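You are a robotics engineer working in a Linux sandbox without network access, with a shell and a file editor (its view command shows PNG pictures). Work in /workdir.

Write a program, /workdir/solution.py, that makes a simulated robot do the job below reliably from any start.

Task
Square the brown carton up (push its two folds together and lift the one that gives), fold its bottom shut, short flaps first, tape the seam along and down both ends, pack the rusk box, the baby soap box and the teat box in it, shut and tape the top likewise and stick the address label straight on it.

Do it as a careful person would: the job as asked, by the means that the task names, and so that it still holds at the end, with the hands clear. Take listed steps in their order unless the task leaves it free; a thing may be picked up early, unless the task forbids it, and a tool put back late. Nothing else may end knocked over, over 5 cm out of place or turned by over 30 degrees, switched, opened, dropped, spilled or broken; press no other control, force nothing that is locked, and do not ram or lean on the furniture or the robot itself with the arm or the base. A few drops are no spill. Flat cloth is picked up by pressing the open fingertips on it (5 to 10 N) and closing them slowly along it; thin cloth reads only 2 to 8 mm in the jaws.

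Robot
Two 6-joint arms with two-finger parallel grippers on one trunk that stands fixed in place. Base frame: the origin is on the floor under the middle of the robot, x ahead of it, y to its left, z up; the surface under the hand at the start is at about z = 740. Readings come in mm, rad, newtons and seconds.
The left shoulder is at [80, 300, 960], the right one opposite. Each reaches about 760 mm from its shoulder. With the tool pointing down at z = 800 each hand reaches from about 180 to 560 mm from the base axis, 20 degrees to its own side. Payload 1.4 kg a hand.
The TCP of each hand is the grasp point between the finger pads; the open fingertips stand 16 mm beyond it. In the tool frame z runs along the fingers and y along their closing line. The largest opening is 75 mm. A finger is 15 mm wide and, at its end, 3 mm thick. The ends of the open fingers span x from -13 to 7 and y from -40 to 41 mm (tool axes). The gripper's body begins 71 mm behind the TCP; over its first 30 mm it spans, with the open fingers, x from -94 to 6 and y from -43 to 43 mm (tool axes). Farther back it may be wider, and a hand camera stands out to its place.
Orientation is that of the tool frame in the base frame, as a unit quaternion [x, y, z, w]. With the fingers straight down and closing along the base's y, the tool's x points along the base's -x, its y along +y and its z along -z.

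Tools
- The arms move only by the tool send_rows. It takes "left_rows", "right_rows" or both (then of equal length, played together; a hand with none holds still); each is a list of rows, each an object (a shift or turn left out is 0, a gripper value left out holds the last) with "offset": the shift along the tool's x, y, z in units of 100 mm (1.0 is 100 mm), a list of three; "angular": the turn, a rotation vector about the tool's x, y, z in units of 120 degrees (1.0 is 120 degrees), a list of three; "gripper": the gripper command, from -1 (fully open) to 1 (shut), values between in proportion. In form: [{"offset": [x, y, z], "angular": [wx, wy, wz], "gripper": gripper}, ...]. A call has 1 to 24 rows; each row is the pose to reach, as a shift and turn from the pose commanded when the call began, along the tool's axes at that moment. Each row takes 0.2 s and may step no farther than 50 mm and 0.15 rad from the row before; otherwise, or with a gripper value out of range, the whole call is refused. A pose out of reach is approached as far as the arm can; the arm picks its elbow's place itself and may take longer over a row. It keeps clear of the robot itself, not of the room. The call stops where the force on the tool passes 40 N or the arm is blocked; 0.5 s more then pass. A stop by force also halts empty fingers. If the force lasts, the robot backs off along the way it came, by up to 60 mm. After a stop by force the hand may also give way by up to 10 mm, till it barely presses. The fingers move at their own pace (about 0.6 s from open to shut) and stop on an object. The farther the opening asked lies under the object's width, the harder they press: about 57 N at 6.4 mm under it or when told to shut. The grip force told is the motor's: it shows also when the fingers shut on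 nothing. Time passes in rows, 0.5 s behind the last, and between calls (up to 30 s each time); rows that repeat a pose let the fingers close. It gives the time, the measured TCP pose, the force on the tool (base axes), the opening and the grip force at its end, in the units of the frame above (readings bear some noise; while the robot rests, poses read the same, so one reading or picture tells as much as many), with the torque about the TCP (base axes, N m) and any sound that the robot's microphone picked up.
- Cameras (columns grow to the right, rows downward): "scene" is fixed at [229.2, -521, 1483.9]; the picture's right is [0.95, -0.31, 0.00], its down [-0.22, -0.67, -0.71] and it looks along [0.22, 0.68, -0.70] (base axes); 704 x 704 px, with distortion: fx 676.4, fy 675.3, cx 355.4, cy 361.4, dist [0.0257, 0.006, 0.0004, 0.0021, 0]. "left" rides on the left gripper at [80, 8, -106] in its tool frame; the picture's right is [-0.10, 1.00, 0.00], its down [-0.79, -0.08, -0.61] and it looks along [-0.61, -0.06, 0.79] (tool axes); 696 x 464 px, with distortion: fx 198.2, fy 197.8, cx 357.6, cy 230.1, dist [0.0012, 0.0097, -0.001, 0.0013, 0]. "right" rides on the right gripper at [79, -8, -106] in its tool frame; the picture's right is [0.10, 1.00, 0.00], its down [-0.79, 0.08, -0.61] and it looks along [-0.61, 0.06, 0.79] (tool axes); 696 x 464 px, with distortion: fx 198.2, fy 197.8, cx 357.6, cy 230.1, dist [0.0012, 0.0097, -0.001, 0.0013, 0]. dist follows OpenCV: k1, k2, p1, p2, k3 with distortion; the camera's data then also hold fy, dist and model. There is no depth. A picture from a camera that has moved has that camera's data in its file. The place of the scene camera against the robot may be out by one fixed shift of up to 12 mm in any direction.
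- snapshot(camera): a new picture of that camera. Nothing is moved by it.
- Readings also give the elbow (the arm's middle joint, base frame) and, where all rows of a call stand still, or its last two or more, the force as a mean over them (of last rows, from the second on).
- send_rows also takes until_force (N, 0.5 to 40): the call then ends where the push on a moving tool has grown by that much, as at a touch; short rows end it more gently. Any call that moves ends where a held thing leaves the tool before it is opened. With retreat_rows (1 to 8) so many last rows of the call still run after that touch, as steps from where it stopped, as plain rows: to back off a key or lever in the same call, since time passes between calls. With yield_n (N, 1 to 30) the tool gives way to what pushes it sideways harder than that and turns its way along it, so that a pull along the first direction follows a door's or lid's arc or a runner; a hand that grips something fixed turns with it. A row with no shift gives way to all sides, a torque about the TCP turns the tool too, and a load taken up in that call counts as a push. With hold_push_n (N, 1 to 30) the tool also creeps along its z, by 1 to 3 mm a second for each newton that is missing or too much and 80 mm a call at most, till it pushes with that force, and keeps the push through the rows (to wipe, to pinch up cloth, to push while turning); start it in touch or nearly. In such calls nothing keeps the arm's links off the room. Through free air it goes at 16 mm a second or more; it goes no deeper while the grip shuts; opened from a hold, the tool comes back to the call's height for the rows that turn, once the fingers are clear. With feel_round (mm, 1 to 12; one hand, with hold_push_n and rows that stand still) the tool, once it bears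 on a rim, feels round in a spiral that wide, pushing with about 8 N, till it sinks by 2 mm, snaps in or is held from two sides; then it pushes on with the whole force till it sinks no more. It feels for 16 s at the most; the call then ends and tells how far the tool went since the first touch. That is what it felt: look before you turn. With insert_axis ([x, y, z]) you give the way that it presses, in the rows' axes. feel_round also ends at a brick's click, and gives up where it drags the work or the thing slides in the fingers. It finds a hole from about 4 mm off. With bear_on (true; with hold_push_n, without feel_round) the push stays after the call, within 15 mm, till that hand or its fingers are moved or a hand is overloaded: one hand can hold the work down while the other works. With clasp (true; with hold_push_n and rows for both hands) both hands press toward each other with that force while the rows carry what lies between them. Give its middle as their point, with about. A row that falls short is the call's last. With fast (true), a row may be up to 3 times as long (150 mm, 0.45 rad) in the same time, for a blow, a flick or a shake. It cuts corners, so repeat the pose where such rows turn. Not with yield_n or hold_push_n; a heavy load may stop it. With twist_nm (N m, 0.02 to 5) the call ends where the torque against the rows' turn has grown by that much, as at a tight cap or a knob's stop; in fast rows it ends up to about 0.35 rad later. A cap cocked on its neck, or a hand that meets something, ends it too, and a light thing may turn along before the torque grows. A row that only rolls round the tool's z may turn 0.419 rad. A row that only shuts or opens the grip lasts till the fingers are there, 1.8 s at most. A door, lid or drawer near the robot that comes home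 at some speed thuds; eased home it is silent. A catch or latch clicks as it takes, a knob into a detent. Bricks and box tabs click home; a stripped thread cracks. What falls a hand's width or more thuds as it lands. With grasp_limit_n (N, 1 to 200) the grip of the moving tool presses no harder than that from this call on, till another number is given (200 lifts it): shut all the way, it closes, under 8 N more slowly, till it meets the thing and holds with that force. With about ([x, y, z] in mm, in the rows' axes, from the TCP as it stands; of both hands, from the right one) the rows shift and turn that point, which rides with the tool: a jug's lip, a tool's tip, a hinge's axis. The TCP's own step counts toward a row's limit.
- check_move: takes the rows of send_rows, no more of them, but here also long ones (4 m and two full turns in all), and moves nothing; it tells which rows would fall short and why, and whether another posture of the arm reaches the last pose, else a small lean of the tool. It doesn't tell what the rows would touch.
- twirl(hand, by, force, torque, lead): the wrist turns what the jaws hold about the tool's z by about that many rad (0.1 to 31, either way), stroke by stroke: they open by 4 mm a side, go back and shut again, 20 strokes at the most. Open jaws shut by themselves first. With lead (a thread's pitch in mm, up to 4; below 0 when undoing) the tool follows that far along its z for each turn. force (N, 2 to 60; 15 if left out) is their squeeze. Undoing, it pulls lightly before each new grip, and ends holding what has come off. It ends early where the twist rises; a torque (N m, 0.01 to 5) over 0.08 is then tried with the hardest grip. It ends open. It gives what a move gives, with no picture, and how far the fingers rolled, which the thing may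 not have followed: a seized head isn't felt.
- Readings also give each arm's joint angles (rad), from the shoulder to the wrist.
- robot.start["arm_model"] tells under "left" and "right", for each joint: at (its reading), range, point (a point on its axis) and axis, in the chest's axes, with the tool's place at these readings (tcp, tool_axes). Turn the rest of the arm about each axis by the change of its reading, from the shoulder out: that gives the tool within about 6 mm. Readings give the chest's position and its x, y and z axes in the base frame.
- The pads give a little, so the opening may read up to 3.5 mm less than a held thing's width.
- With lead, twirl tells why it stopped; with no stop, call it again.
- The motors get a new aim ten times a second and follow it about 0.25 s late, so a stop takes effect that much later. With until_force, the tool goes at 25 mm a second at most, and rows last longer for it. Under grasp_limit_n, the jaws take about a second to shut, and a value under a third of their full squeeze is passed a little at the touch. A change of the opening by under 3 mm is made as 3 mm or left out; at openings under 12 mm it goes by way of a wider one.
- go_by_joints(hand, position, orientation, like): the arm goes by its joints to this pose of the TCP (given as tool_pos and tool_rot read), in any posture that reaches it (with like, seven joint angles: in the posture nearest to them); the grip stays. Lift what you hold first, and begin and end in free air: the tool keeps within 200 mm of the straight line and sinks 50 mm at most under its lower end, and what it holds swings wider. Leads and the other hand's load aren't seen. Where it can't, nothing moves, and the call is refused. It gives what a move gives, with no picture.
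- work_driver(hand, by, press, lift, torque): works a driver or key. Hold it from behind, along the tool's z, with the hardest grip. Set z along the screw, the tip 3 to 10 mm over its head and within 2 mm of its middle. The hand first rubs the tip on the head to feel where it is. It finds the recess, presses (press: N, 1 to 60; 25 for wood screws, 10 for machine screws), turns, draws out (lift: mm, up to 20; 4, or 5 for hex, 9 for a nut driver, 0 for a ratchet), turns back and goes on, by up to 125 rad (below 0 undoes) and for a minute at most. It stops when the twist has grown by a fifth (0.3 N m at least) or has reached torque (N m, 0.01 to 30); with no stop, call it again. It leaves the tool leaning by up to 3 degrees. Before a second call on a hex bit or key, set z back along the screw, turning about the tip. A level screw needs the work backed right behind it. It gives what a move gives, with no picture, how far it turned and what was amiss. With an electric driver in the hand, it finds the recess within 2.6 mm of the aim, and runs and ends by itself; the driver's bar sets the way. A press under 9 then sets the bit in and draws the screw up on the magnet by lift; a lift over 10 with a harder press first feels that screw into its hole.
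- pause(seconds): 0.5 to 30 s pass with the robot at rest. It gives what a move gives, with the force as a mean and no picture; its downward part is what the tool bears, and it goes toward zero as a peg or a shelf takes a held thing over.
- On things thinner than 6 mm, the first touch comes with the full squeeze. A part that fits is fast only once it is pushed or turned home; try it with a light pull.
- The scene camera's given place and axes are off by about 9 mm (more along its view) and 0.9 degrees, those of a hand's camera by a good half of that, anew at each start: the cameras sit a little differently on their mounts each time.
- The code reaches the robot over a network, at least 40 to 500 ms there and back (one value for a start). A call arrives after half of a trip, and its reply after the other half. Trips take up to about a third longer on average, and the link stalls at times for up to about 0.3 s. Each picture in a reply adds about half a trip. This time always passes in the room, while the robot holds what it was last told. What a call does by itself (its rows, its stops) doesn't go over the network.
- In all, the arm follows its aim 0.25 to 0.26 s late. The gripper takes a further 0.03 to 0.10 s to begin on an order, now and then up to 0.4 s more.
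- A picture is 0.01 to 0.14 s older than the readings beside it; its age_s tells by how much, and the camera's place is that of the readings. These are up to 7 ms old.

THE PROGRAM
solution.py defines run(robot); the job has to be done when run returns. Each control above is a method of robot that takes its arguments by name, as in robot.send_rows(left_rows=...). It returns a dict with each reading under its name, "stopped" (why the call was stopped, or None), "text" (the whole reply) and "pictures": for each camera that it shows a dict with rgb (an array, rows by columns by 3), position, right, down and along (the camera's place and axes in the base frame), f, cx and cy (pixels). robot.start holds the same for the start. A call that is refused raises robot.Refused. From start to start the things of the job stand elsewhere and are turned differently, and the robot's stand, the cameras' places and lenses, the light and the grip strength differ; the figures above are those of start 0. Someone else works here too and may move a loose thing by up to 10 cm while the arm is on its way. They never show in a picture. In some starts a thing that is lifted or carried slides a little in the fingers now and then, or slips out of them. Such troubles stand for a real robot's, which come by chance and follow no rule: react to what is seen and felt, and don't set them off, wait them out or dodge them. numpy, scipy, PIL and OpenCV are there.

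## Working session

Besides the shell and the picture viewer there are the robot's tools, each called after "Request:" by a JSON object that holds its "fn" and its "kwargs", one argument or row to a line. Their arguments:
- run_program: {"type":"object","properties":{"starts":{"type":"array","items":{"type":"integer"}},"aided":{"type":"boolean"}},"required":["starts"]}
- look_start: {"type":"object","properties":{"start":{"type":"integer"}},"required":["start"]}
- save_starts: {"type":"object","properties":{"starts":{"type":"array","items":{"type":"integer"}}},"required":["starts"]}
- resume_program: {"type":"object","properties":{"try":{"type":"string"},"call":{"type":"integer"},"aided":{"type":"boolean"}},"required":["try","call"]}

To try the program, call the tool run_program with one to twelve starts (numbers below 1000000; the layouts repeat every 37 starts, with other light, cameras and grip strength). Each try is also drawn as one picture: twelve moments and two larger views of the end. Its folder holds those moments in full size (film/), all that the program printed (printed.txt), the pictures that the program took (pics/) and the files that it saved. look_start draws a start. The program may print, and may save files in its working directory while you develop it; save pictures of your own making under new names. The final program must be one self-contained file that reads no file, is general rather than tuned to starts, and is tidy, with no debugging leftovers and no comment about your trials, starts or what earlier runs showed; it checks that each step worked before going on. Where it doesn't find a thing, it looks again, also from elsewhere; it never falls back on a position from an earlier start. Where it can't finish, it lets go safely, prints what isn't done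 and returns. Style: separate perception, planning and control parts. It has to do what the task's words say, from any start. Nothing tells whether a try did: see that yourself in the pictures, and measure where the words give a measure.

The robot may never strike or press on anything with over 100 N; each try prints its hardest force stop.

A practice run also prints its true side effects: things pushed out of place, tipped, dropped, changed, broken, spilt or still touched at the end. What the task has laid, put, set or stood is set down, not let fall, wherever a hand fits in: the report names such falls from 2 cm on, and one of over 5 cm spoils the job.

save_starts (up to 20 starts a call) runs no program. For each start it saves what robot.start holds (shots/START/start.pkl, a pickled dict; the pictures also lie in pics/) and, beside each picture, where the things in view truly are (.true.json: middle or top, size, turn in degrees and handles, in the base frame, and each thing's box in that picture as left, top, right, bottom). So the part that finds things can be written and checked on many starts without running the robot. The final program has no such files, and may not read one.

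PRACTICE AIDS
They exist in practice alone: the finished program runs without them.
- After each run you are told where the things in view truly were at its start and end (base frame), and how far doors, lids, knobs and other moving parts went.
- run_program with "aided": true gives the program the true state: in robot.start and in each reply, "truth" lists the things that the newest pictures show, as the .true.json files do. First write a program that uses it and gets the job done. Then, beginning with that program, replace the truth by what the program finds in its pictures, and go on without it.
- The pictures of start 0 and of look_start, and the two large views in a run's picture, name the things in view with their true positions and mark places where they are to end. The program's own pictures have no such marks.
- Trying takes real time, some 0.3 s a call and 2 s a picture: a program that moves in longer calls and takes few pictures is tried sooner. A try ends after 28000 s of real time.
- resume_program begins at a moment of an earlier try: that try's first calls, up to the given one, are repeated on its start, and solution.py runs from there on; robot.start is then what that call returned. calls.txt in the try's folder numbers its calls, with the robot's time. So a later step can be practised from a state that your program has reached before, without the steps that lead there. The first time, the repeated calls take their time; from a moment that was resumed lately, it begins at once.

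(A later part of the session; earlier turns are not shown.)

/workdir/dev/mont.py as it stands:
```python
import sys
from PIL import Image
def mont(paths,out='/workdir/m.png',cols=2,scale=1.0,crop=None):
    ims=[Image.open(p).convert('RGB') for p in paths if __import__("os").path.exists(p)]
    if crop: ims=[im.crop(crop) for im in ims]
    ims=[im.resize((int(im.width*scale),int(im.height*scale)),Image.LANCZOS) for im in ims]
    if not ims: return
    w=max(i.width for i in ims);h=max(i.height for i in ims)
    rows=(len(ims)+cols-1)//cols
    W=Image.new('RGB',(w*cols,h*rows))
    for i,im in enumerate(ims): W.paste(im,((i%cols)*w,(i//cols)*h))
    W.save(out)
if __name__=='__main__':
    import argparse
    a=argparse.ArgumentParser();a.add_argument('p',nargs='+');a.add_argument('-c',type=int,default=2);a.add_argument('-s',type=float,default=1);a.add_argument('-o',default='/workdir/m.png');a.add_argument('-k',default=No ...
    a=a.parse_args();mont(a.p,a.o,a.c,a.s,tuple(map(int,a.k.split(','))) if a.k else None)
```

View /workdir/m.png

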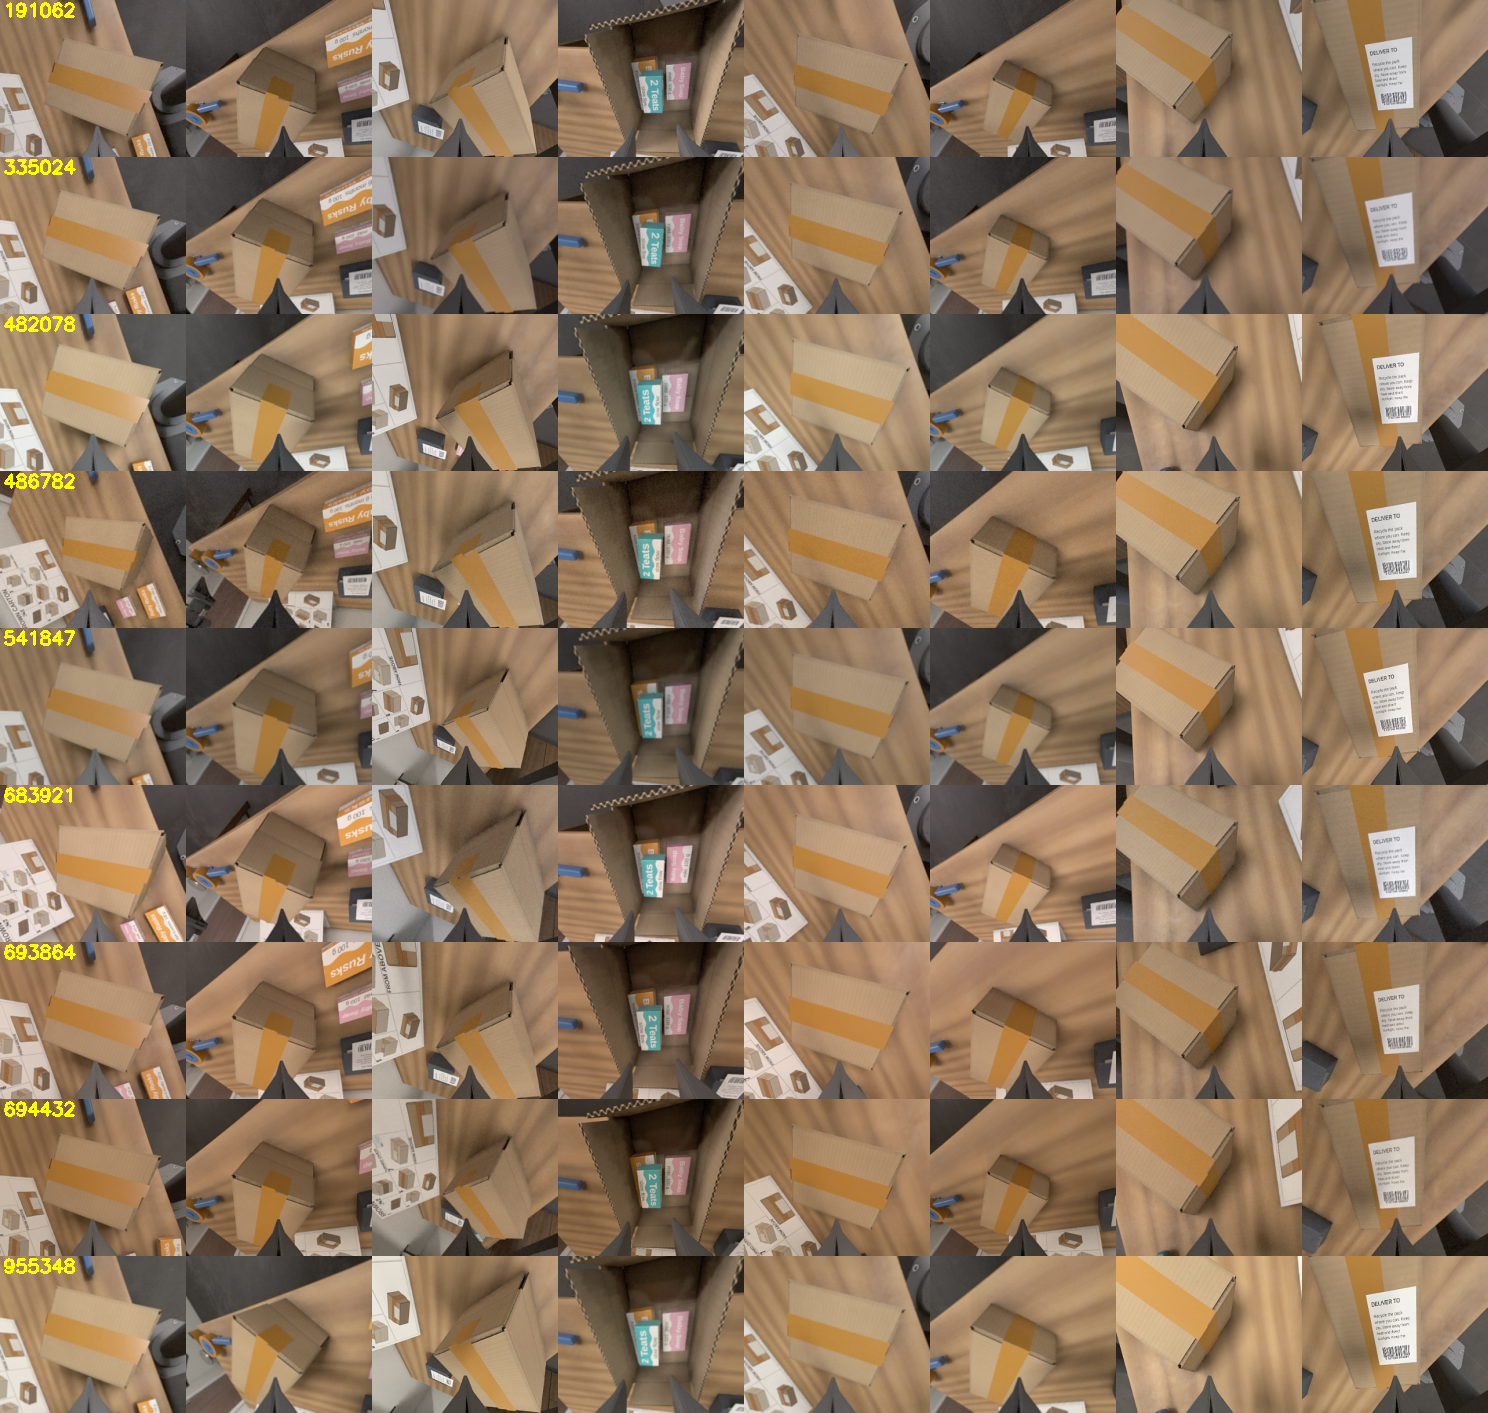

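View /workdir/runs/146_start493869/film.png

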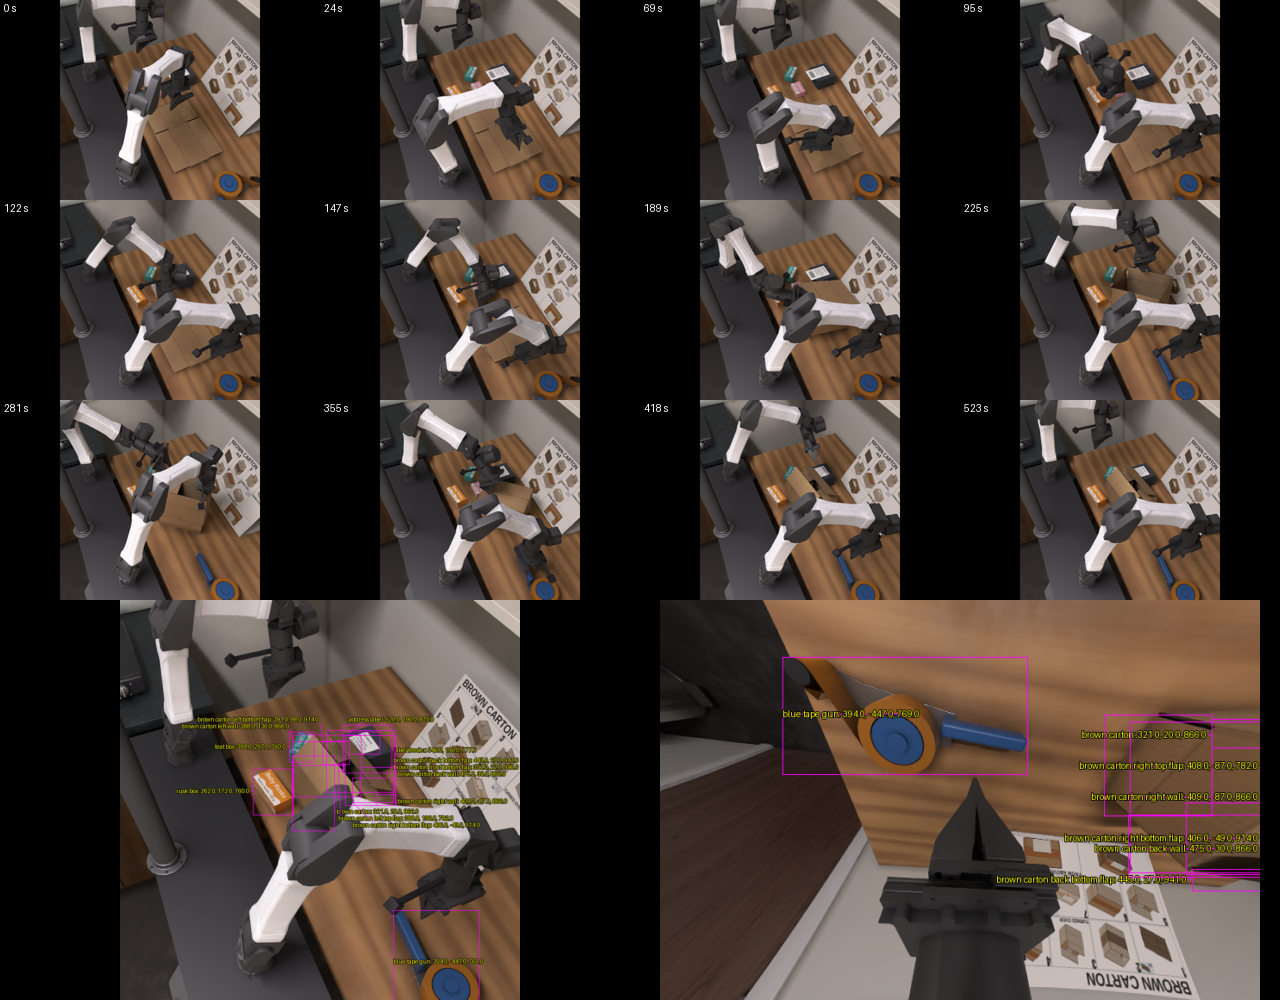

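```bash
cd /workdir && sed -n 183,232p runs/146_start493869/calls.txt | cut -c1-220; ls runs/146_start493869/film; python3 dev/mont.py runs/146_start493869/pics/{187_left,195_right,199_right,201_right,204_right,208_right,223_right,226_left,228_left}.png -c 3 -s .7
```

```text
183 391.6 s send_rows
184 392.5 s send_rows
185 393.4 s send_rows
186 394.5 s send_rows
187 396.4 s send_rows
188 396.6 s snapshot
189 400.3 s send_rows
190 404.0 s send_rows
191 404.2 s snapshot
192 408.8 s send_rows
193 409.0 s snapshot
194 415.5 s send_rows
195 418.1 s send_rows
196 418.3 s snapshot
197 421.6 s send_rows
198 421.9 s snapshot
199 428.3 s send_rows
200 429.2 s send_rows
201 429.4 s snapshot
202 435.5 s send_rows
203 435.7 s snapshot
204 438.0 s send_rows
205 439.3 s send_rows
206 441.8 s send_rows
207 445.3 s send_rows
208 445.4 s snapshot
209 450.0 s send_rows
210 450.2 s snapshot
211 456.7 s send_rows
212 458.8 s send_rows
213 459.0 s snapshot
214 462.4 s send_rows
215 462.5 s snapshot
216 469.1 s send_rows
217 470.0 s send_rows
218 470.1 s snapshot
219 476.2 s send_rows
220 476.3 s snapshot
221 478.7 s send_rows
222 480.0 s send_rows
223 482.5 s send_rows
224 485.6 s send_rows
225 485.8 s snapshot
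226 490.5 s send_rows
227 490.7 s snapshot
228 497.1 s send_rows
229 499.2 s send_rows
230 499.4 s snapshot
231 502.6 s send_rows
232 502.8 s snapshot
00_0s.png
01_24s.png
02_69s.png
03_95s.png
04_122s.png
05_147s.png
06_189s.png
07_225s.png
08_281s.png
09_355s.png
10_418s.png
11_523s.png
```

View /workdir/m.png

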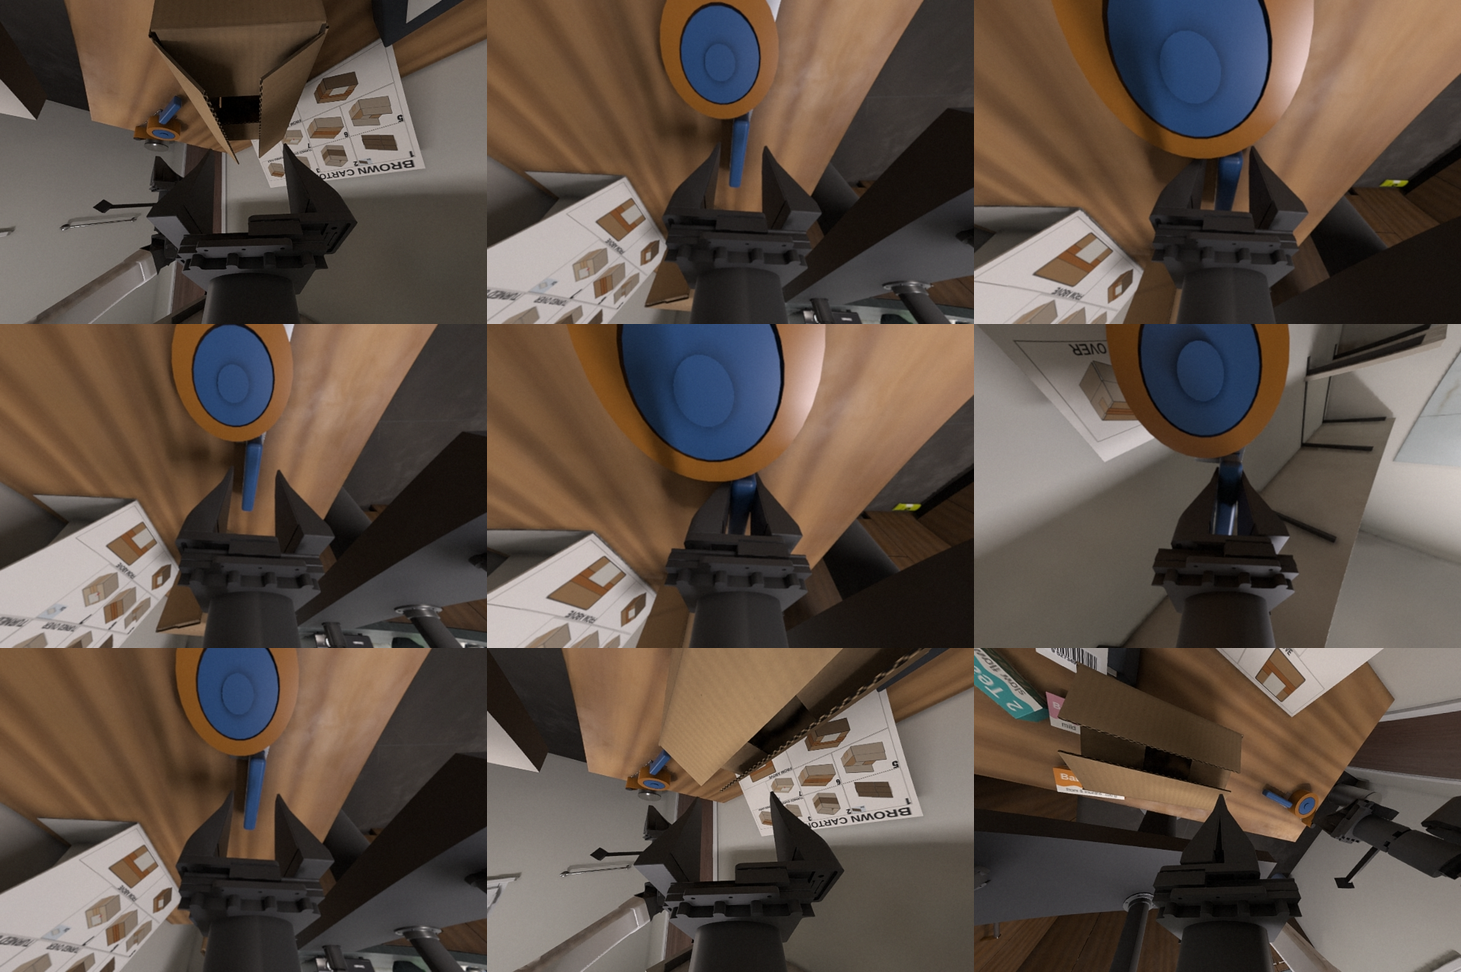

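```bash
cd /workdir && grep -n "^def \|^class \|^    def " src/g_job.py src/h_run.py; cat src/h_run.py
```

```text
src/g_job.py:3:class Job:
src/g_job.py:4:    def __init__(self, robot):
src/g_job.py:10:    def approach(self, hand, name, standoff, jaws, spread=LOOSE):
src/g_job.py:20:    def reach_for(self, hand, name, grip, back, jaws, spread=LOOSE):
src/g_job.py:33:    def shut_on(self, hand, what, width, tolerance, force=200):
src/g_job.py:38:    def take_gun(self, grip):
src/g_job.py:49:    def let_go(self, hand, place):
src/g_job.py:54:    def set_down(self, hand, place):
src/g_job.py:63:    def back_off(self):
src/g_job.py:78:    def attempt(self, what, step):
src/g_job.py:91:    def raise_fold(self, F, angles, effort=1.0):
src/g_job.py:98:    def open_folds(self, F):
src/g_job.py:120:    def bar_left_fold(self, F):
src/g_job.py:134:    def feeder_overlap(self):
src/g_job.py:139:    def drag(self, name, goal, points, force):
src/g_job.py:158:    def slide(self, name, goal, is_fine, points, force, spread=LOOSE):
src/g_job.py:167:    def make_room(self):
src/g_job.py:184:    def find_ajar(self):
src/g_job.py:189:    def push_back(self):
src/g_job.py:200:    def square_up(self):
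src/g_job.py:232:    def stand_on_top(self):
src/g_job.py:250:    def hold_far_short_flap(self, goal, drag):
src/g_job.py:262:    def carry(self, goal):
src/g_job.py:273:    def pinch(self, hand, T, opening=50):
src/g_job.py:279:    def push_flap(self, hand, side, push, angles, held_at):
src/g_job.py:292:    def fold_near_short_flap(self):
src/g_job.py:304:    def fold_far_flaps(self):
src/g_job.py:323:    def roll_long_flap(self, side, goal):
src/g_job.py:332:    def leave_long_flap(self, side):
src/g_job.py:338:    def press(self, hand, T, force, **pace):
src/g_job.py:341:    def hand_over_far_long_flap(self):
src/g_job.py:350:    def pinch_near_long_flap(self):
src/g_job.py:359:    def fold_near_long_flap(self):
src/g_job.py:372:    def hold_seam(self):
src/g_job.py:386:    def gun_aim(self, roller, nose, force=np.zeros(3)):
src/g_job.py:393:    def roller_place(self):
src/g_job.py:396:    def roll_tape(self, stops):
src/g_job.py:412:    def roll_over_edge(self, s):
src/g_job.py:426:    def bring_gun(self):
src/g_job.py:439:    def tape_seam(self):
src/g_job.py:460:    def tumble(self, way):
src/g_job.py:489:    def find_tumbled(self):
src/g_job.py:501:    def turn_over(self):
src/g_job.py:518:    def pick(self, name):
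src/g_job.py:541:    def stow(self, name):
src/g_job.py:552:    def pack(self, name):
src/g_job.py:558:    def fold_end(self):
src/g_job.py:582:    def is_taped(self):
src/g_job.py:590:    def tape_end(self):
src/g_job.py:600:    def peel_label(self):
src/g_job.py:608:    def take_label(self):
src/g_job.py:626:    def lay_label(self):
src/g_job.py:643:    def stick_label(self):
src/g_job.py:659:    def move_gun(self, goal):
src/g_job.py:665:    def survey(self):
src/h_run.py:1:def steps_of(job):
src/h_run.py:18:def run(robot):
def steps_of(job):
    return {"find the things": job.survey,
            "make room": job.make_room,
            "square the carton up": job.square_up,
            "stand it on its top": job.stand_on_top,
            "fetch the tape gun": lambda: job.move_gun(job.layout.gun_rest),
            "fold the bottom": job.fold_end,
            "tape the bottom": job.tape_end,
            "turn the carton over": job.turn_over,
            **{f"pack the {name}": partial(job.pack, name) for name in GOODS},
            "fold the top": job.fold_end,
            "tape the top": job.tape_end,
            "take the label": job.take_label,
            "stick the label on": job.stick_label,
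            "put the tape gun back": lambda: job.move_gun(job.layout.gun_home)}


def run(robot):
    job = Job(robot)
    to_do = steps_of(job)
    for what in list(to_do):
        if not job.attempt(what, to_do[what]):
            print("Not done: " + ", ".join(to_do))
            return
        del to_do[what]
    print("The carton is packed, taped and labelled.")
```

```bash
cd /workdir && sed -n 1,90p src/g_job.py; sed -n 245,460p src/g_job.py
```

```text
# ---------------------------------------------------- the steps of the job

class Job:
    def __init__(self, robot):
        self.room = Room()
        self.arms = Arms(robot, self.room)
        self.eyes = Eyes(self.arms)
        self.layout, self.is_retry = None, False

    def approach(self, hand, name, standoff, jaws, spread=LOOSE):
        """Takes a hand near a thing and looks again from there, since the thing may have been moved meanwhile."""
        for _ in range(3):
            before = self.eyes.pose_of(name)
            self.arms.travel(hand, standoff(), jaws)
            if near(before, self.eyes.find(name, hand, spread, here=True), 15, 0.15):
                self.arms.travel(hand, standoff(), jaws)
                return
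        raise Trouble(f"the {name} does not stay in its place")

    def reach_for(self, hand, name, grip, back, jaws, spread=LOOSE):
        """Brings a hand along its fingers to the pose grip() at a thing; where the thing is gone by then, it begins anew."""
        last = np.eye(4)
        for _ in range(3):
            self.approach(hand, name, lambda: eased(hand, backed(grip(), back)), jaws, spread)
            standoff, T = self.arms.aim[hand], grip()
            self.arms.line(hand, T, step=12)
            if near(last, T, 8, 0.08) or self.eyes.is_in_place(name, hand, spread):
                return T
            self.arms.line(hand, standoff, step=12)
            last = T
        raise Trouble(f"the {name} does not stay in its place")

    def shut_on(self, hand, what, width, tolerance, force=200):
        self.arms.grip(hand, 0, grasp_limit_n=force)
        if not DRY and abs(self.arms.opening[hand] - width) > tolerance:
            raise Trouble(f"the jaws did not get the {what}")

    def take_gun(self, grip):
        """Grips the tape gun; close to the robot's stand the hand leans away from it, and the gun rights itself in the jaws."""
        def leaning_grip():
            poses = [self.eyes.pose_of("gun") @ pose(grip[:3, 3], rot(X, roll) @ grip[:3, :3]) for roll in range(0, 22, 3)]
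            return max(poses, key=lambda T: min(self.layout.room_by_stand(T), 17))

        T = self.reach_for(RIGHT, "gun", leaning_grip, 82, GUN_JAWS)
        self.shut_on(RIGHT, "tape gun", 22, 4 + 26 * abs(T[2, 1]))
        log('gun roll', round(T[2, 1], 2), self.arms.opening[RIGHT])
        self.arms.take_up(RIGHT, "gun", grip)

    def let_go(self, hand, place):
        held = self.arms.held.pop(hand)
        self.room.place(held.name, place)
        self.arms.grip(hand, max(self.arms.opening[hand] + 8, GUN_JAWS))

    def set_down(self, hand, place):
        arms, name, T = self.arms, self.arms.held[hand].name, eased(hand, place @ self.arms.held[hand].grip)
        arms.travel(hand, eased(hand, raised(T, 55)), step=25, turn=0.12)
        arms.lower(hand, T)
        self.let_go(hand, place)
        arms.line(hand, eased(hand, backed(arms.aim[hand], 80)), step=15)
        if not near(self.eyes.find(name, hand, here=True), place, 25, 0.25):
            raise Trouble(f"the {name} does not lie where it was put")

    def back_off(self):
        """Takes the hands clear of the work and puts back what they carry, or notes where it fell."""
        arms = self.arms
        for hand in HANDS[::-1]:
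            if hand in arms.held and arms.opening[hand] < arms.held[hand].width - 6:
                lost = arms.held.pop(hand)
                self.room.lay_out(lost.name, shadow(arms.read[hand] @ inv(lost.grip)))
            with suppress(Trouble):
                arms.withdraw(hand)
        for hand in sorted(HANDS[::-1], key=arms.held.__contains__) * 2:
            with suppress(Trouble):
                if hand in arms.held and arms.held[hand].name != "label":
                    self.set_down(hand, arms.held[hand].origin)
                arms.park(hand)

    def attempt(self, what, step):
        """Does a step, beginning it anew after a trouble; tells whether it was done."""
        for count in range(4):
            self.is_retry = count > 0
            try:
                step()
                return True
            except Trouble as trouble:
                print(f"Trying to {what}: {trouble}")
                trouble_note(self, trouble)
                self.back_off()
        return False

        note(self, "down")
        arms.grip(LEFT, 40)
        arms.line(LEFT, backed(roof_pinch(end), 45), step=12)
        note(self, "stood")

    def hold_far_short_flap(self, goal, drag):
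        """Pinches the far short flap, and drags the carton to the goal by it if need be."""
        arms, carton = self.arms, self.room.carton
        self.reach_for(RIGHT, "carton", lambda: far_short_pinch(carton.squared_about("far short"), carton.flaps["far short"]), 45, 50, OPEN)
        self.shut_on(RIGHT, "flap", CARD, 2.3)
        if drag:
            way = [between(carton.pose, goal, f) for f in np.linspace(0, 1, 6)]
            arms.line(RIGHT, [far_short_pinch(C, carton.flaps["far short"]) for C in way], step=12, turn=0.07)
            carton.pose = goal
            note(self, "dragged")
            self.eyes.find("carton", LEFT, OPEN)

    def carry(self, goal):
        """Takes the carton by the near short flap as well, pulls it square and sets it down, keeping hold."""
        carton = self.room.carton
        self.pinch(LEFT, near_short_pinch(carton.squared_about("near short"), carton.flaps["near short"]))
        note(self, "pinched")
        way = [raised(between(carton.pose, goal, f), 8) for f in np.linspace(0, 1, 6)] + [goal]
        self.arms.lines({LEFT: [*map(near_short_pinch, way, np.linspace(carton.flaps["near short"], -10, len(way)))],
                         RIGHT: [*map(far_short_pinch, way, np.linspace(carton.flaps["far short"], 10, len(way)))]}, step=12, turn=0.07)
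        carton.pose, carton.skew, carton.flaps["far short"] = goal, 0.0, 10
        note(self, "carried", "carried")

    def pinch(self, hand, T, opening=50):
        """Takes a flap between the jaws."""
        self.arms.travel(hand, eased(hand, backed(T, 45)), jaws=opening)
        self.arms.line(hand, T, step=12)
        self.shut_on(hand, "flap", CARD, 2.3)

    def push_flap(self, hand, side, push, angles, held_at):
        """One hand pushes a flap over while the other steadies the carton by its pinch."""
        arms, C, holder = self.arms, self.room.carton.pose, OTHER[hand]
        for deg in angles:
            given = (tip_of(arms.read[holder]) - tip_of(held_at)) * (1, 1, 0) * (not DRY)
            T = moved(push(C, deg), given)
            (force, _), = load = flap_load(C, side, deg, T)
            miss = arms.servo(hand, T, load, along={holder: arms.leaning(holder, held_at, [(-force * (1, 1, 0), tip_of(held_at))])})
            note(self, f"{side} {deg} miss {miss:.0f}", deg == angles[-1] and side.replace(" ", "_"))
            if miss > (9 if deg == angles[-1] else 15) and not DRY:
                raise Trouble(f"the {side} flap does not give")
            self.room.carton.bend(side, deg)

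    def fold_near_short_flap(self):
        """Begins with both short flaps in the jaws, and bends the near one so far in that it stays shut."""
        arms, C = self.arms, self.room.carton.pose
        arms.line(LEFT, near_short_fork(C, -5), jaws=FORK, step=5)
        self.push_flap(LEFT, "near short", near_short_fork, (16, 32, 48, 64, 80), far_short_pinch(C, 10))
        arms.bias[LEFT] *= 0
        arms.line(LEFT, moved(near_short_fork(C, 82), -C[:3, 0] * FORK / 3), step=5)
        arms.line(LEFT, near_short_push(C, 84), jaws=0, turn=0.12)
        note(self, "shut")
        self.push_flap(LEFT, "near short", near_short_push, (100, 130, 163), far_short_pinch(C, 10))
        arms.line(LEFT, [near_short_push(C, deg) for deg in (140, 115, 90, 60)], step=12, turn=0.1)

    def fold_far_flaps(self):
        """Begins with the far short flap in the right jaws, unless it is down; folds it, and the far long flap over it."""
        arms, C, flaps = self.arms, self.room.carton.pose, self.room.carton.flaps
        way_out = [moved(far_short_fork(C, 90), C[:3, :3] @ shift) for shift in ((0, 0, 12), (0, -15, 45), (0, -20, 70))]
        self.pinch(LEFT, long_pinch(C, "far long", flaps["far long"]))
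        note(self, "pinched")
        self.roll_long_flap("far long", 0)
        if flaps["far short"] < FOLDED:
            arms.line(RIGHT, far_short_fork(C, flaps["far short"] - 2), jaws=FORK, step=5)
        else:
            arms.travel(RIGHT, way_out[-1], jaws=FORK)
            arms.line(RIGHT, way_out[::-1], step=12)
        angles = [deg for deg in (20, 36, 54, 72) if deg > flaps["far short"]] + [90]
        self.push_flap(RIGHT, "far short", far_short_fork, angles, long_pinch(C, "far long", 0))
        arms.bias[LEFT] *= 0
        self.roll_long_flap("far long", 58)
        arms.line(RIGHT, way_out, step=12)
        self.room.carton.creased["far short"] = 87      # the long flap keeps it down

    def roll_long_flap(self, side, goal):
        """Turns the pinched flap about its hinge."""
        arms, carton = self.arms, self.room.carton
        arms.line(LEFT, [long_pinch(carton.pose, side, deg) for deg in np.linspace(carton.flaps[side], goal, 5)[1:]], turn=0.08)
        note(self, f"{side} {goal}")
        if np.linalg.norm(tip_of(arms.read[LEFT]) - tip_of(arms.aim[LEFT])) > 24:
            raise Trouble(f"the {side} flap does not give")
        carton.bend(side, goal)

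    def leave_long_flap(self, side):
        carton = self.room.carton
        self.arms.grip(LEFT, 14)
        self.arms.line(LEFT, backed(long_pinch(carton.pose, side, carton.flaps[side]), 37), step=12)
        note(self, "left it", side.replace(" ", "_"))

    def press(self, hand, T, force, **pace):
        self.arms.line(hand, self.arms.leaning(hand, T, [(-Z * force, tip_of(T))]), **{"step": 8, **pace})

    def hand_over_far_long_flap(self):
        """The left jaws bring it so far down that the right fingertips can hold it without shoving the carton."""
        C = self.room.carton.pose
        self.roll_long_flap("far long", HANDED_OVER)
        self.arms.travel(RIGHT, far_long_press(C, HANDED_OVER, 30), jaws=0)
        self.press(RIGHT, far_long_press(C, HANDED_OVER), 6)
        note(self, "pressed")
        self.leave_long_flap("far long")

    def pinch_near_long_flap(self):
        """Reaches farther on a miss, since the carton creeps away from the hand while it is worked on."""
        carton = self.room.carton
        for creep in (4, 11):
            carton.pose = carton.pose @ pose(creep * X)
            with suppress(Trouble):
                return self.pinch(LEFT, long_pinch(carton.pose, "near long", carton.flaps["near long"]))
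        raise Trouble("the jaws did not get the near long flap")

    def fold_near_long_flap(self):
        """Begins with the right fingertips on the far long flap, and leaves both long flaps ajar over the short ones."""
        carton, C = self.room.carton, self.room.carton.pose
        self.press(RIGHT, far_long_press(C, 90), 10)
        carton.bend("far long", 90)
        self.pinch_near_long_flap()
        note(self, "pinched")
        self.roll_long_flap("near long", 80)
        self.roll_long_flap("near long", SPRUNG)
        self.leave_long_flap("near long")
        self.arms.line(RIGHT, [far_long_press(C, deg) for deg in (75, 60, 45)] + [far_long_press(C, 45, 45)], step=10)
        carton.flaps["far long"] = 45

    def hold_seam(self):
        """Presses both long flaps shut with the left fingertips."""
        arms, carton = self.arms, self.room.carton
        arms.park(RIGHT)
        if not carton.taped:
            carton.let_spring()
        self.approach(LEFT, "carton", lambda: raised(seam_hold(carton.pose, SPRUNG)[0], 40), 75, AJAR)
        for deg in (SPRUNG, 50, 62, 75, 90):
            T, opening = seam_hold(carton.pose, deg)
            self.press(LEFT, T, 13 * sind(deg) * (deg > SPRUNG), jaws=opening)
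            note(self, f"landing {deg}")
        carton.flaps.update({"near long": 90, "far long": 90})
        note(self, "held", "held")

    def gun_aim(self, roller, nose, force=np.zeros(3)):
        """The right hand's aim for a roller that exerts this force; both in the carton's frame."""
        C = self.room.carton.pose
        G = gun_at(C, roller + self.gun_offset, nose)
        loads = [(Z * GUN_WEIGHT, app(G, GUN_CENTRE)), (C[:3, :3] @ force, app(G, ROLLER))]
        return self.arms.leaning(RIGHT, G @ GUN_WORK_GRIP, loads)

    def roller_place(self):
        return app(inv(self.room.carton.pose) @ self.arms.read[RIGHT] @ inv(GUN_WORK_GRIP), ROLLER)

    def roll_tape(self, stops):
        """Rolls from stop to stop; each reading corrects the surface's place and the pull that the tape needs."""
        for start, stop in zip(stops, stops[1:]):
            aims = []
            for s in np.linspace(start, stop, 2 + int(abs(stop - start) / 12))[1:]:
                roller, normal, ahead = seam_path(s)
                aims.append(self.gun_aim(roller, seam_nose(s), self.pull * ahead - seam_pressure(s) * normal))
            self.arms.line(RIGHT, aims, step=7, turn=0.1)
            error = (self.roller_place() - roller - self.gun_offset) * (not DRY)
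            self.pull = np.clip(self.pull - 0.12 * error @ ahead, -2, 3)
            if max(abs(normal)) > 0.99:
                self.gun_offset = np.clip(self.gun_offset + 0.7 * (error @ normal) * normal, -18, 18)
            gun_note(self, f"s{stop} e{error @ ahead:.0f},{error @ normal:.0f} p{self.pull:.1f}")
            if error @ ahead < -28:
                raise Trouble("the roller is stuck")

    def roll_over_edge(self, s):
        """Goes straight on from s till the roller sinks over the edge, which tells where the next face is."""
        roller, normal, ahead = seam_path(s)
        level = self.roller_place() @ normal
        for run in range(10, 54, 7):
            self.arms.line(RIGHT, self.gun_aim(roller + run * ahead, seam_nose(s + run), self.pull * ahead - 4.5 * normal), step=7, turn=0.1)
            sunk = np.clip(level - self.roller_place() @ normal, 0, ROLLER_RADIUS)
            gun_note(self, f"edge {s + run} sunk {sunk:.0f}")
            if sunk > 6 and not DRY or DRY and run > 20:
                beyond = abs(ahead) @ (END, 0, TOP) + np.sqrt(sunk * (2 * ROLLER_RADIUS - sunk))
                self.gun_offset += ((self.roller_place() - self.gun_offset) @ ahead - beyond) * ahead * (not DRY)
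                return
        raise Trouble("the tape gun does not get over the carton's edge")

    def bring_gun(self):
        """Takes the tape gun to where the tape begins, and makes sure that it has not slid in the jaws on the way."""
        self.gun_offset, self.pull = np.zeros(3), 0.0
        self.take_gun(GUN_WORK_GRIP)
        before = self.eyes.gun_hub()
        self.arms.lift(RIGHT, 120)
        self.arms.travel(RIGHT, moved(self.gun_aim(*TAPE_STANDOFF), self.room.carton.pose[:3, :3] @ (12, 0, 30)))
        self.arms.line(RIGHT, self.gun_aim(*TAPE_STANDOFF), step=7)
        after = self.eyes.gun_hub()
        log('hub', (before & after).sum() / (before | after).sum())
        if not DRY and (before & after).sum() < 0.88 * (before | after).sum():
            raise Trouble("the tape gun has slid in the jaws")

    def tape_seam(self):
        arms, C = self.arms, self.room.carton.pose
        arms.line(RIGHT, self.gun_aim(seam_path(TAPE_START)[0] + 10 * X, 20), step=7)
        self.roll_tape((TAPE_START, TAPE_START, -157, -142))
        self.roll_over_edge(-142)
        self.gun_offset += 5 * Z
        self.roll_tape((-122, -118, -105, -80, -40))
        self.room.carton.taped = True
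        arms.line(LEFT, raised(seam_hold(C)[0], 50), step=10)
        arms.travel(LEFT, side_hold(C, 30), jaws=0)
        self.press(LEFT, side_hold(C), 12)
        note(self, "side")
        self.roll_tape((-40, 20, 70, 96))
        self.roll_over_edge(96)
        self.roll_tape((132, 140, 152, 166, TAPE_END))
        arms.heard.clear()
        arms.line(RIGHT, [self.gun_aim(*roller) for roller in TAPE_CUT], step=12)
        if not DRY and not any("snap" in sound for sound in arms.heard):
            raise Trouble("the tape did not part")
        arms.line(LEFT, side_hold(C, 40), step=10)

    def tumble(self, way):
```

```bash
cd /workdir && sed -n 460,700p src/g_job.py; sed -n 150,192p runs/146_start493869/calls.txt | tr '\n' ';'
```

```text
    def tumble(self, way):
        """Clasps the carton's long walls between the fingertips and takes it along way(its pose)."""
        arms, carton, slack, gaps = self.arms, self.room.carton, 0.0, []
        normals = {hand: SIDE[hand] * Y for hand in HANDS}

        def aim(hand, C, out, push=0):
            T = C @ moved(touches[hand], normals[hand] * out)
            return arms.leaning(hand, T, [(-push * C[:3, :3] @ normals[hand], tip_of(T))])

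        for _ in range(3):
            before = carton.pose
            touches = {hand: best_touch(hand, wall_touches(before, n), [before @ pose(20 * n), *way(before)],
                                        self.room.blocks(but=("carton",))) for hand, n in normals.items()}
            for hand in HANDS[::-1]:
                self.approach(hand, "carton", lambda: aim(hand, carton.pose, 20), 0, SHUT)
            if near(before, carton.pose, 12, 0.1):
                break
        arms.lines({hand: aim(hand, carton.pose, 2) for hand in HANDS}, step=8)
        for C in [carton.pose] * 2 + way(carton.pose):
            arms.lines({hand: aim(hand, C, slack, 9) for hand in HANDS}, step=10, turn=0.1)
            gaps.append(np.mean([normals[hand] @ (tip_of(inv(C) @ arms.read[hand]) - tip_of(touches[hand])) for hand in HANDS]))
            slack += 0.7 * (gaps[-1] - slack) * (not DRY)
            carton.pose = C
            note(self, f"clasp {gaps[-1]:.1f}"); tumble_note(self, C)
            if gaps[-1] < max(gaps[0] - 6, -15) and not DRY:
                raise Trouble("the carton is not between the hands")
        arms.lines({hand: aim(hand, C, slack + 2) for hand in HANDS}, step=4)
        arms.lines({hand: aim(hand, C, 22) for hand in HANDS}, step=10)

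    def find_tumbled(self):
        """Finds how far the carton has been turned; upside down it has the same outline as upright, but tape on top."""
        carton = self.room.carton
        for _ in range(3):
            before = carton.pose
            self.eyes.tell_apart([(settled(before, quarters), 0.0) for quarters in range(3)])
            if near(before, carton.pose, 40, 0.3):
                break
        if abs(carton.pose[2, 2]) > 0.5:
            carton.pose = settled(carton.pose, 0)
            carton.pose = settled(carton.pose, 0 if self.eyes.sees_tape(*TAPE_LINES[0]) else 2)

    def turn_over(self):
        """Two quarter turns, by way of the far short wall onto the taped bottom."""
        carton, onto_bottom = self.room.carton, partial(way_upright, self.layout.packing)
        if self.is_retry:
            self.find_tumbled()
        if carton.pose[2, 2] > 0.5:
            self.tumble(self.layout.way_to_packing)
            carton.pose = settled(carton.pose, 1)
            self.eyes.find("carton", RIGHT, SHUT)
        if carton.pose[2, 2] > -0.5:
            self.tumble(onto_bottom)
        elif not near(carton.pose, onto_bottom(carton.pose)[-1], 40, 0.3):
            self.tumble(lambda C: [raised(C, 25), *onto_bottom(C)[-2:]])
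        carton.pose = settled(carton.pose, 2)
        self.arms.park(RIGHT)
        self.room.carton = Carton(self.eyes.find("carton", LEFT, SHUT) @ pose((0, 0, 0), rot(Y, 180)), False)

    def pick(self, name):
        """Lifts a box, first sliding it out where it is hemmed in or too far for an upright hand."""
        def checked_grip():
            T = self.eyes.pose_of(name)
            if not near(T, place, 16, 0.1) and layout.room_to_grip(name, T, grip) < 0:
                raise Trouble(f"the {name} has been moved to where the fingers have no room")
            return T @ grip

        def has_room(T):
            return layout.room_to_grip(name, T, layout.best_grip(name, T)) > (1 if self.is_retry else 4)

        layout, size = self.layout, GOODS[name]
        if not has_room(self.eyes.pose_of(name)) and not has_room(self.eyes.find(name, LEFT)):
            goal, point = layout.in_the_open(name)
            self.slide(name, goal, has_room, {LEFT: point}, 8)
        place = self.eyes.pose_of(name)
        grip = layout.best_grip(name, place)
        log('pick', name, grip[2, :2].round(2), round(layout.room_to_grip(name, self.eyes.pose_of(name), grip)))
        self.reach_for(LEFT, name, checked_grip, 82, 75)
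        self.shut_on(LEFT, name, size[1] - 1, 4 + size[2] * abs(grip[2, 1]), force=10)
        self.arms.take_up(LEFT, name, grip)
        self.arms.lift(LEFT, 80)

    def stow(self, name):
        """Sets the held box down in the carton."""
        arms, carton, way = self.arms, self.room.carton, stowing_way(name)
        self.reach_for(LEFT, "carton", lambda: eased(LEFT, carton.pose @ way[0]), 42, None, OPEN)
        way = [arms.aim[LEFT]] + [eased(LEFT, carton.pose @ T) for T in way[1:]]
        arms.line(LEFT, way[1:-1], step=15)
        arms.lower(LEFT, way[-1])
        note(self, "down", name.split()[0], "left")
        self.let_go(LEFT, carton.pose @ berth(name))
        arms.line(LEFT, way[::-1] + [eased(LEFT, raised(way[0], 42))], step=15)

    def pack(self, name):
        self.pick(name)
        self.stow(name)
        if (abs(inv(self.room.carton.pose) @ self.eyes.find(name, LEFT, here=True))[:2, 3] > (HALF_LENGTH, HALF_WIDTH)).any():
            raise Trouble(f"the {name} is not in the carton")

    def fold_end(self):
        """Folds the flaps that are not folded yet."""
        carton = self.room.carton
        goal = self.layout.bottom if carton.other_end_open else self.layout.top
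        for name in () if carton.other_end_open else GOODS:
            self.room.take_out(name)
        carton.flaps.update(carton.creased)
        for hand in (RIGHT, LEFT, RIGHT) if self.is_retry else (RIGHT,):
            self.arms.park(OTHER[hand])
            self.eyes.find("carton", hand, BENT if self.is_retry else OPEN)
        if carton.flaps["far short"] < FOLDED:
            near_is_open = carton.flaps["near short"] < FOLDED
            self.hold_far_short_flap(goal, not (carton.other_end_open and near_is_open))
            if near_is_open:
                self.carry(goal)
                self.fold_near_short_flap()
        if carton.flaps["far long"] < 20:
            self.fold_far_flaps()
        else:
            carton.let_spring()
            self.pinch(LEFT, long_pinch(carton.pose, "far long", carton.flaps["far long"]), 40)
        self.hand_over_far_long_flap()
        self.fold_near_long_flap()

    def is_taped(self):
        self.eyes.find("carton", LEFT, SHUT)
        for hand, line, normal in TAPE_LINES:
            self.arms.park(OTHER[hand])
            if not self.eyes.sees_tape(hand, line, normal):
                return False
        return True

    def tape_end(self):
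        if self.room.carton.taped and self.is_taped():
            return
        self.hold_seam()
        self.bring_gun()
        self.tape_seam()
        self.set_down(RIGHT, self.layout.gun_rest)
        if not self.is_taped():
            raise Trouble("the tape does not cover the seam and both ends")

    def peel_label(self):
        """After a stop it keeps hold and draws again, more slowly, since the glue has the fingers already."""
        way = peeling_way(self.eyes.pose_of("label"))
        try:
            self.arms.line(LEFT, way, step=7)
        except Trouble:
            self.arms.line(LEFT, way, step=3)

    def take_label(self):
        """Peels the label off its feeder, first sliding the carton out of the hand's way."""
        def has_room(C):
            return min(self.layout.labelling_margins(C)) > 5

        arms, C = self.arms, self.room.carton.pose
        arms.park(RIGHT)
        if not has_room(C):
            self.slide("carton", best_place(C, self.layout.labelling_margins, 25), has_room, LID_POINTS, 10, SHUT)
        self.reach_for(LEFT, "label", lambda: label_pinch(self.eyes.pose_of("label")), 50, 46)
        self.shut_on(LEFT, "label", 0, 2)
        note(self, "pinched label")
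        self.peel_label()
        if not DRY and self.eyes.looks_white("label", LEFT):
            raise Trouble("the label did not come off its feeder")
        arms.take_up(LEFT, "label", LABEL_GRIP)
        note(self, "peeled", "peeled", "left")

    def lay_label(self):
        """Lays the label down from its free end, where the right fingertips pin it while the left ones let go."""
        arms, carton = self.arms, self.room.carton
        for _ in range(2):
            self.approach(RIGHT, "carton", lambda: label_dab(carton.pose @ LABEL_SPOT @ pose(-50 * Y), 100, 60), 0, SHUT)
            S = carton.pose @ LABEL_SPOT
            arms.travel(LEFT, label_hold(S, 100))
        del arms.held[LEFT]
        note(self, "above", "above", "right")
        arms.line(LEFT, [label_hold(S, height) for height in (66, 50, 30, 14, 9)], step=6)
        note(self, "laid", "laid", "right")
        arms.line(RIGHT, label_dab(S, 45, 15))
        self.press(RIGHT, label_dab(S, 45), 6)
        arms.grip(LEFT, 14)
        arms.line(LEFT, [S @ pose(shift) @ LABEL_GRIP for shift in ((-19, 0, 9), (-60, 0, 14), (-80, 0, 60))], step=6)
        arms.park(LEFT)

    def stick_label(self):
        """Lays the label on the carton and dabs it on all over."""
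        arms, carton = self.arms, self.room.carton
        if LEFT in arms.held:
            self.lay_label()
        else:
            self.approach(RIGHT, "carton", lambda: label_dab(carton.pose @ LABEL_SPOT, 25, 60), 50, SHUT)
        S = carton.pose @ LABEL_SPOT
        for x in (25, 0, -25, -45):
            arms.line(RIGHT, [raised(arms.read[RIGHT], 14), label_dab(S, x, 14)], jaws=50)
            self.press(RIGHT, label_dab(S, x), 7)
        arms.line(RIGHT, label_dab(S, 0, 70))
        self.room.place("stuck label", S)
        if not near(self.eyes.find("stuck label", RIGHT), S, 30, 0.15):
            raise Trouble("the label is not straight on its spot")

    def move_gun(self, goal):
        self.take_gun(GUN_CARRY_GRIP)
        self.arms.lift(RIGHT, 55)
        self.set_down(RIGHT, goal)
        self.arms.park(RIGHT)

    def survey(self):
        self.eyes.survey(3 if self.is_retry else 1)
        self.layout = Layout(self.room)
150 328.6 s send_rows;151 330.1 s send_rows;152 333.3 s send_rows;153 336.8 s send_rows;154 341.8 s send_rows;155 342.0 s snapshot;156 343.9 s send_rows;157 345.6 s send_rows;158 347.1 s send_rows;159 348.2 s send_rows;160 349.3 s send_rows;161 350.4 s send_rows;162 353.5 s send_rows;163 353.6 s snapshot;164 355.4 s send_rows;165 357.5 s send_rows;166 357.6 s snapshot;167 360.1 s send_rows;168 360.3 s snapshot;169 363.3 s send_rows;170 364.4 s send_rows;171 364.6 s snapshot;172 367.2 s send_rows;173 371.7 s send_rows;174 373.4 s send_rows;175 373.5 s snapshot;176 376.1 s send_rows;177 379.5 s send_rows;178 382.2 s send_rows;179 387.7 s send_rows;180 388.8 s send_rows;181 389.9 s send_rows;182 390.8 s send_rows;183 391.6 s send_rows;184 392.5 s send_rows;185 393.4 s send_rows;186 394.5 s send_rows;187 396.4 s send_rows;188 396.6 s snapshot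;189 400.3 s send_rows;190 404.0 s send_rows;191 404.2 s snapshot;192 408.8 s send_rows;
```

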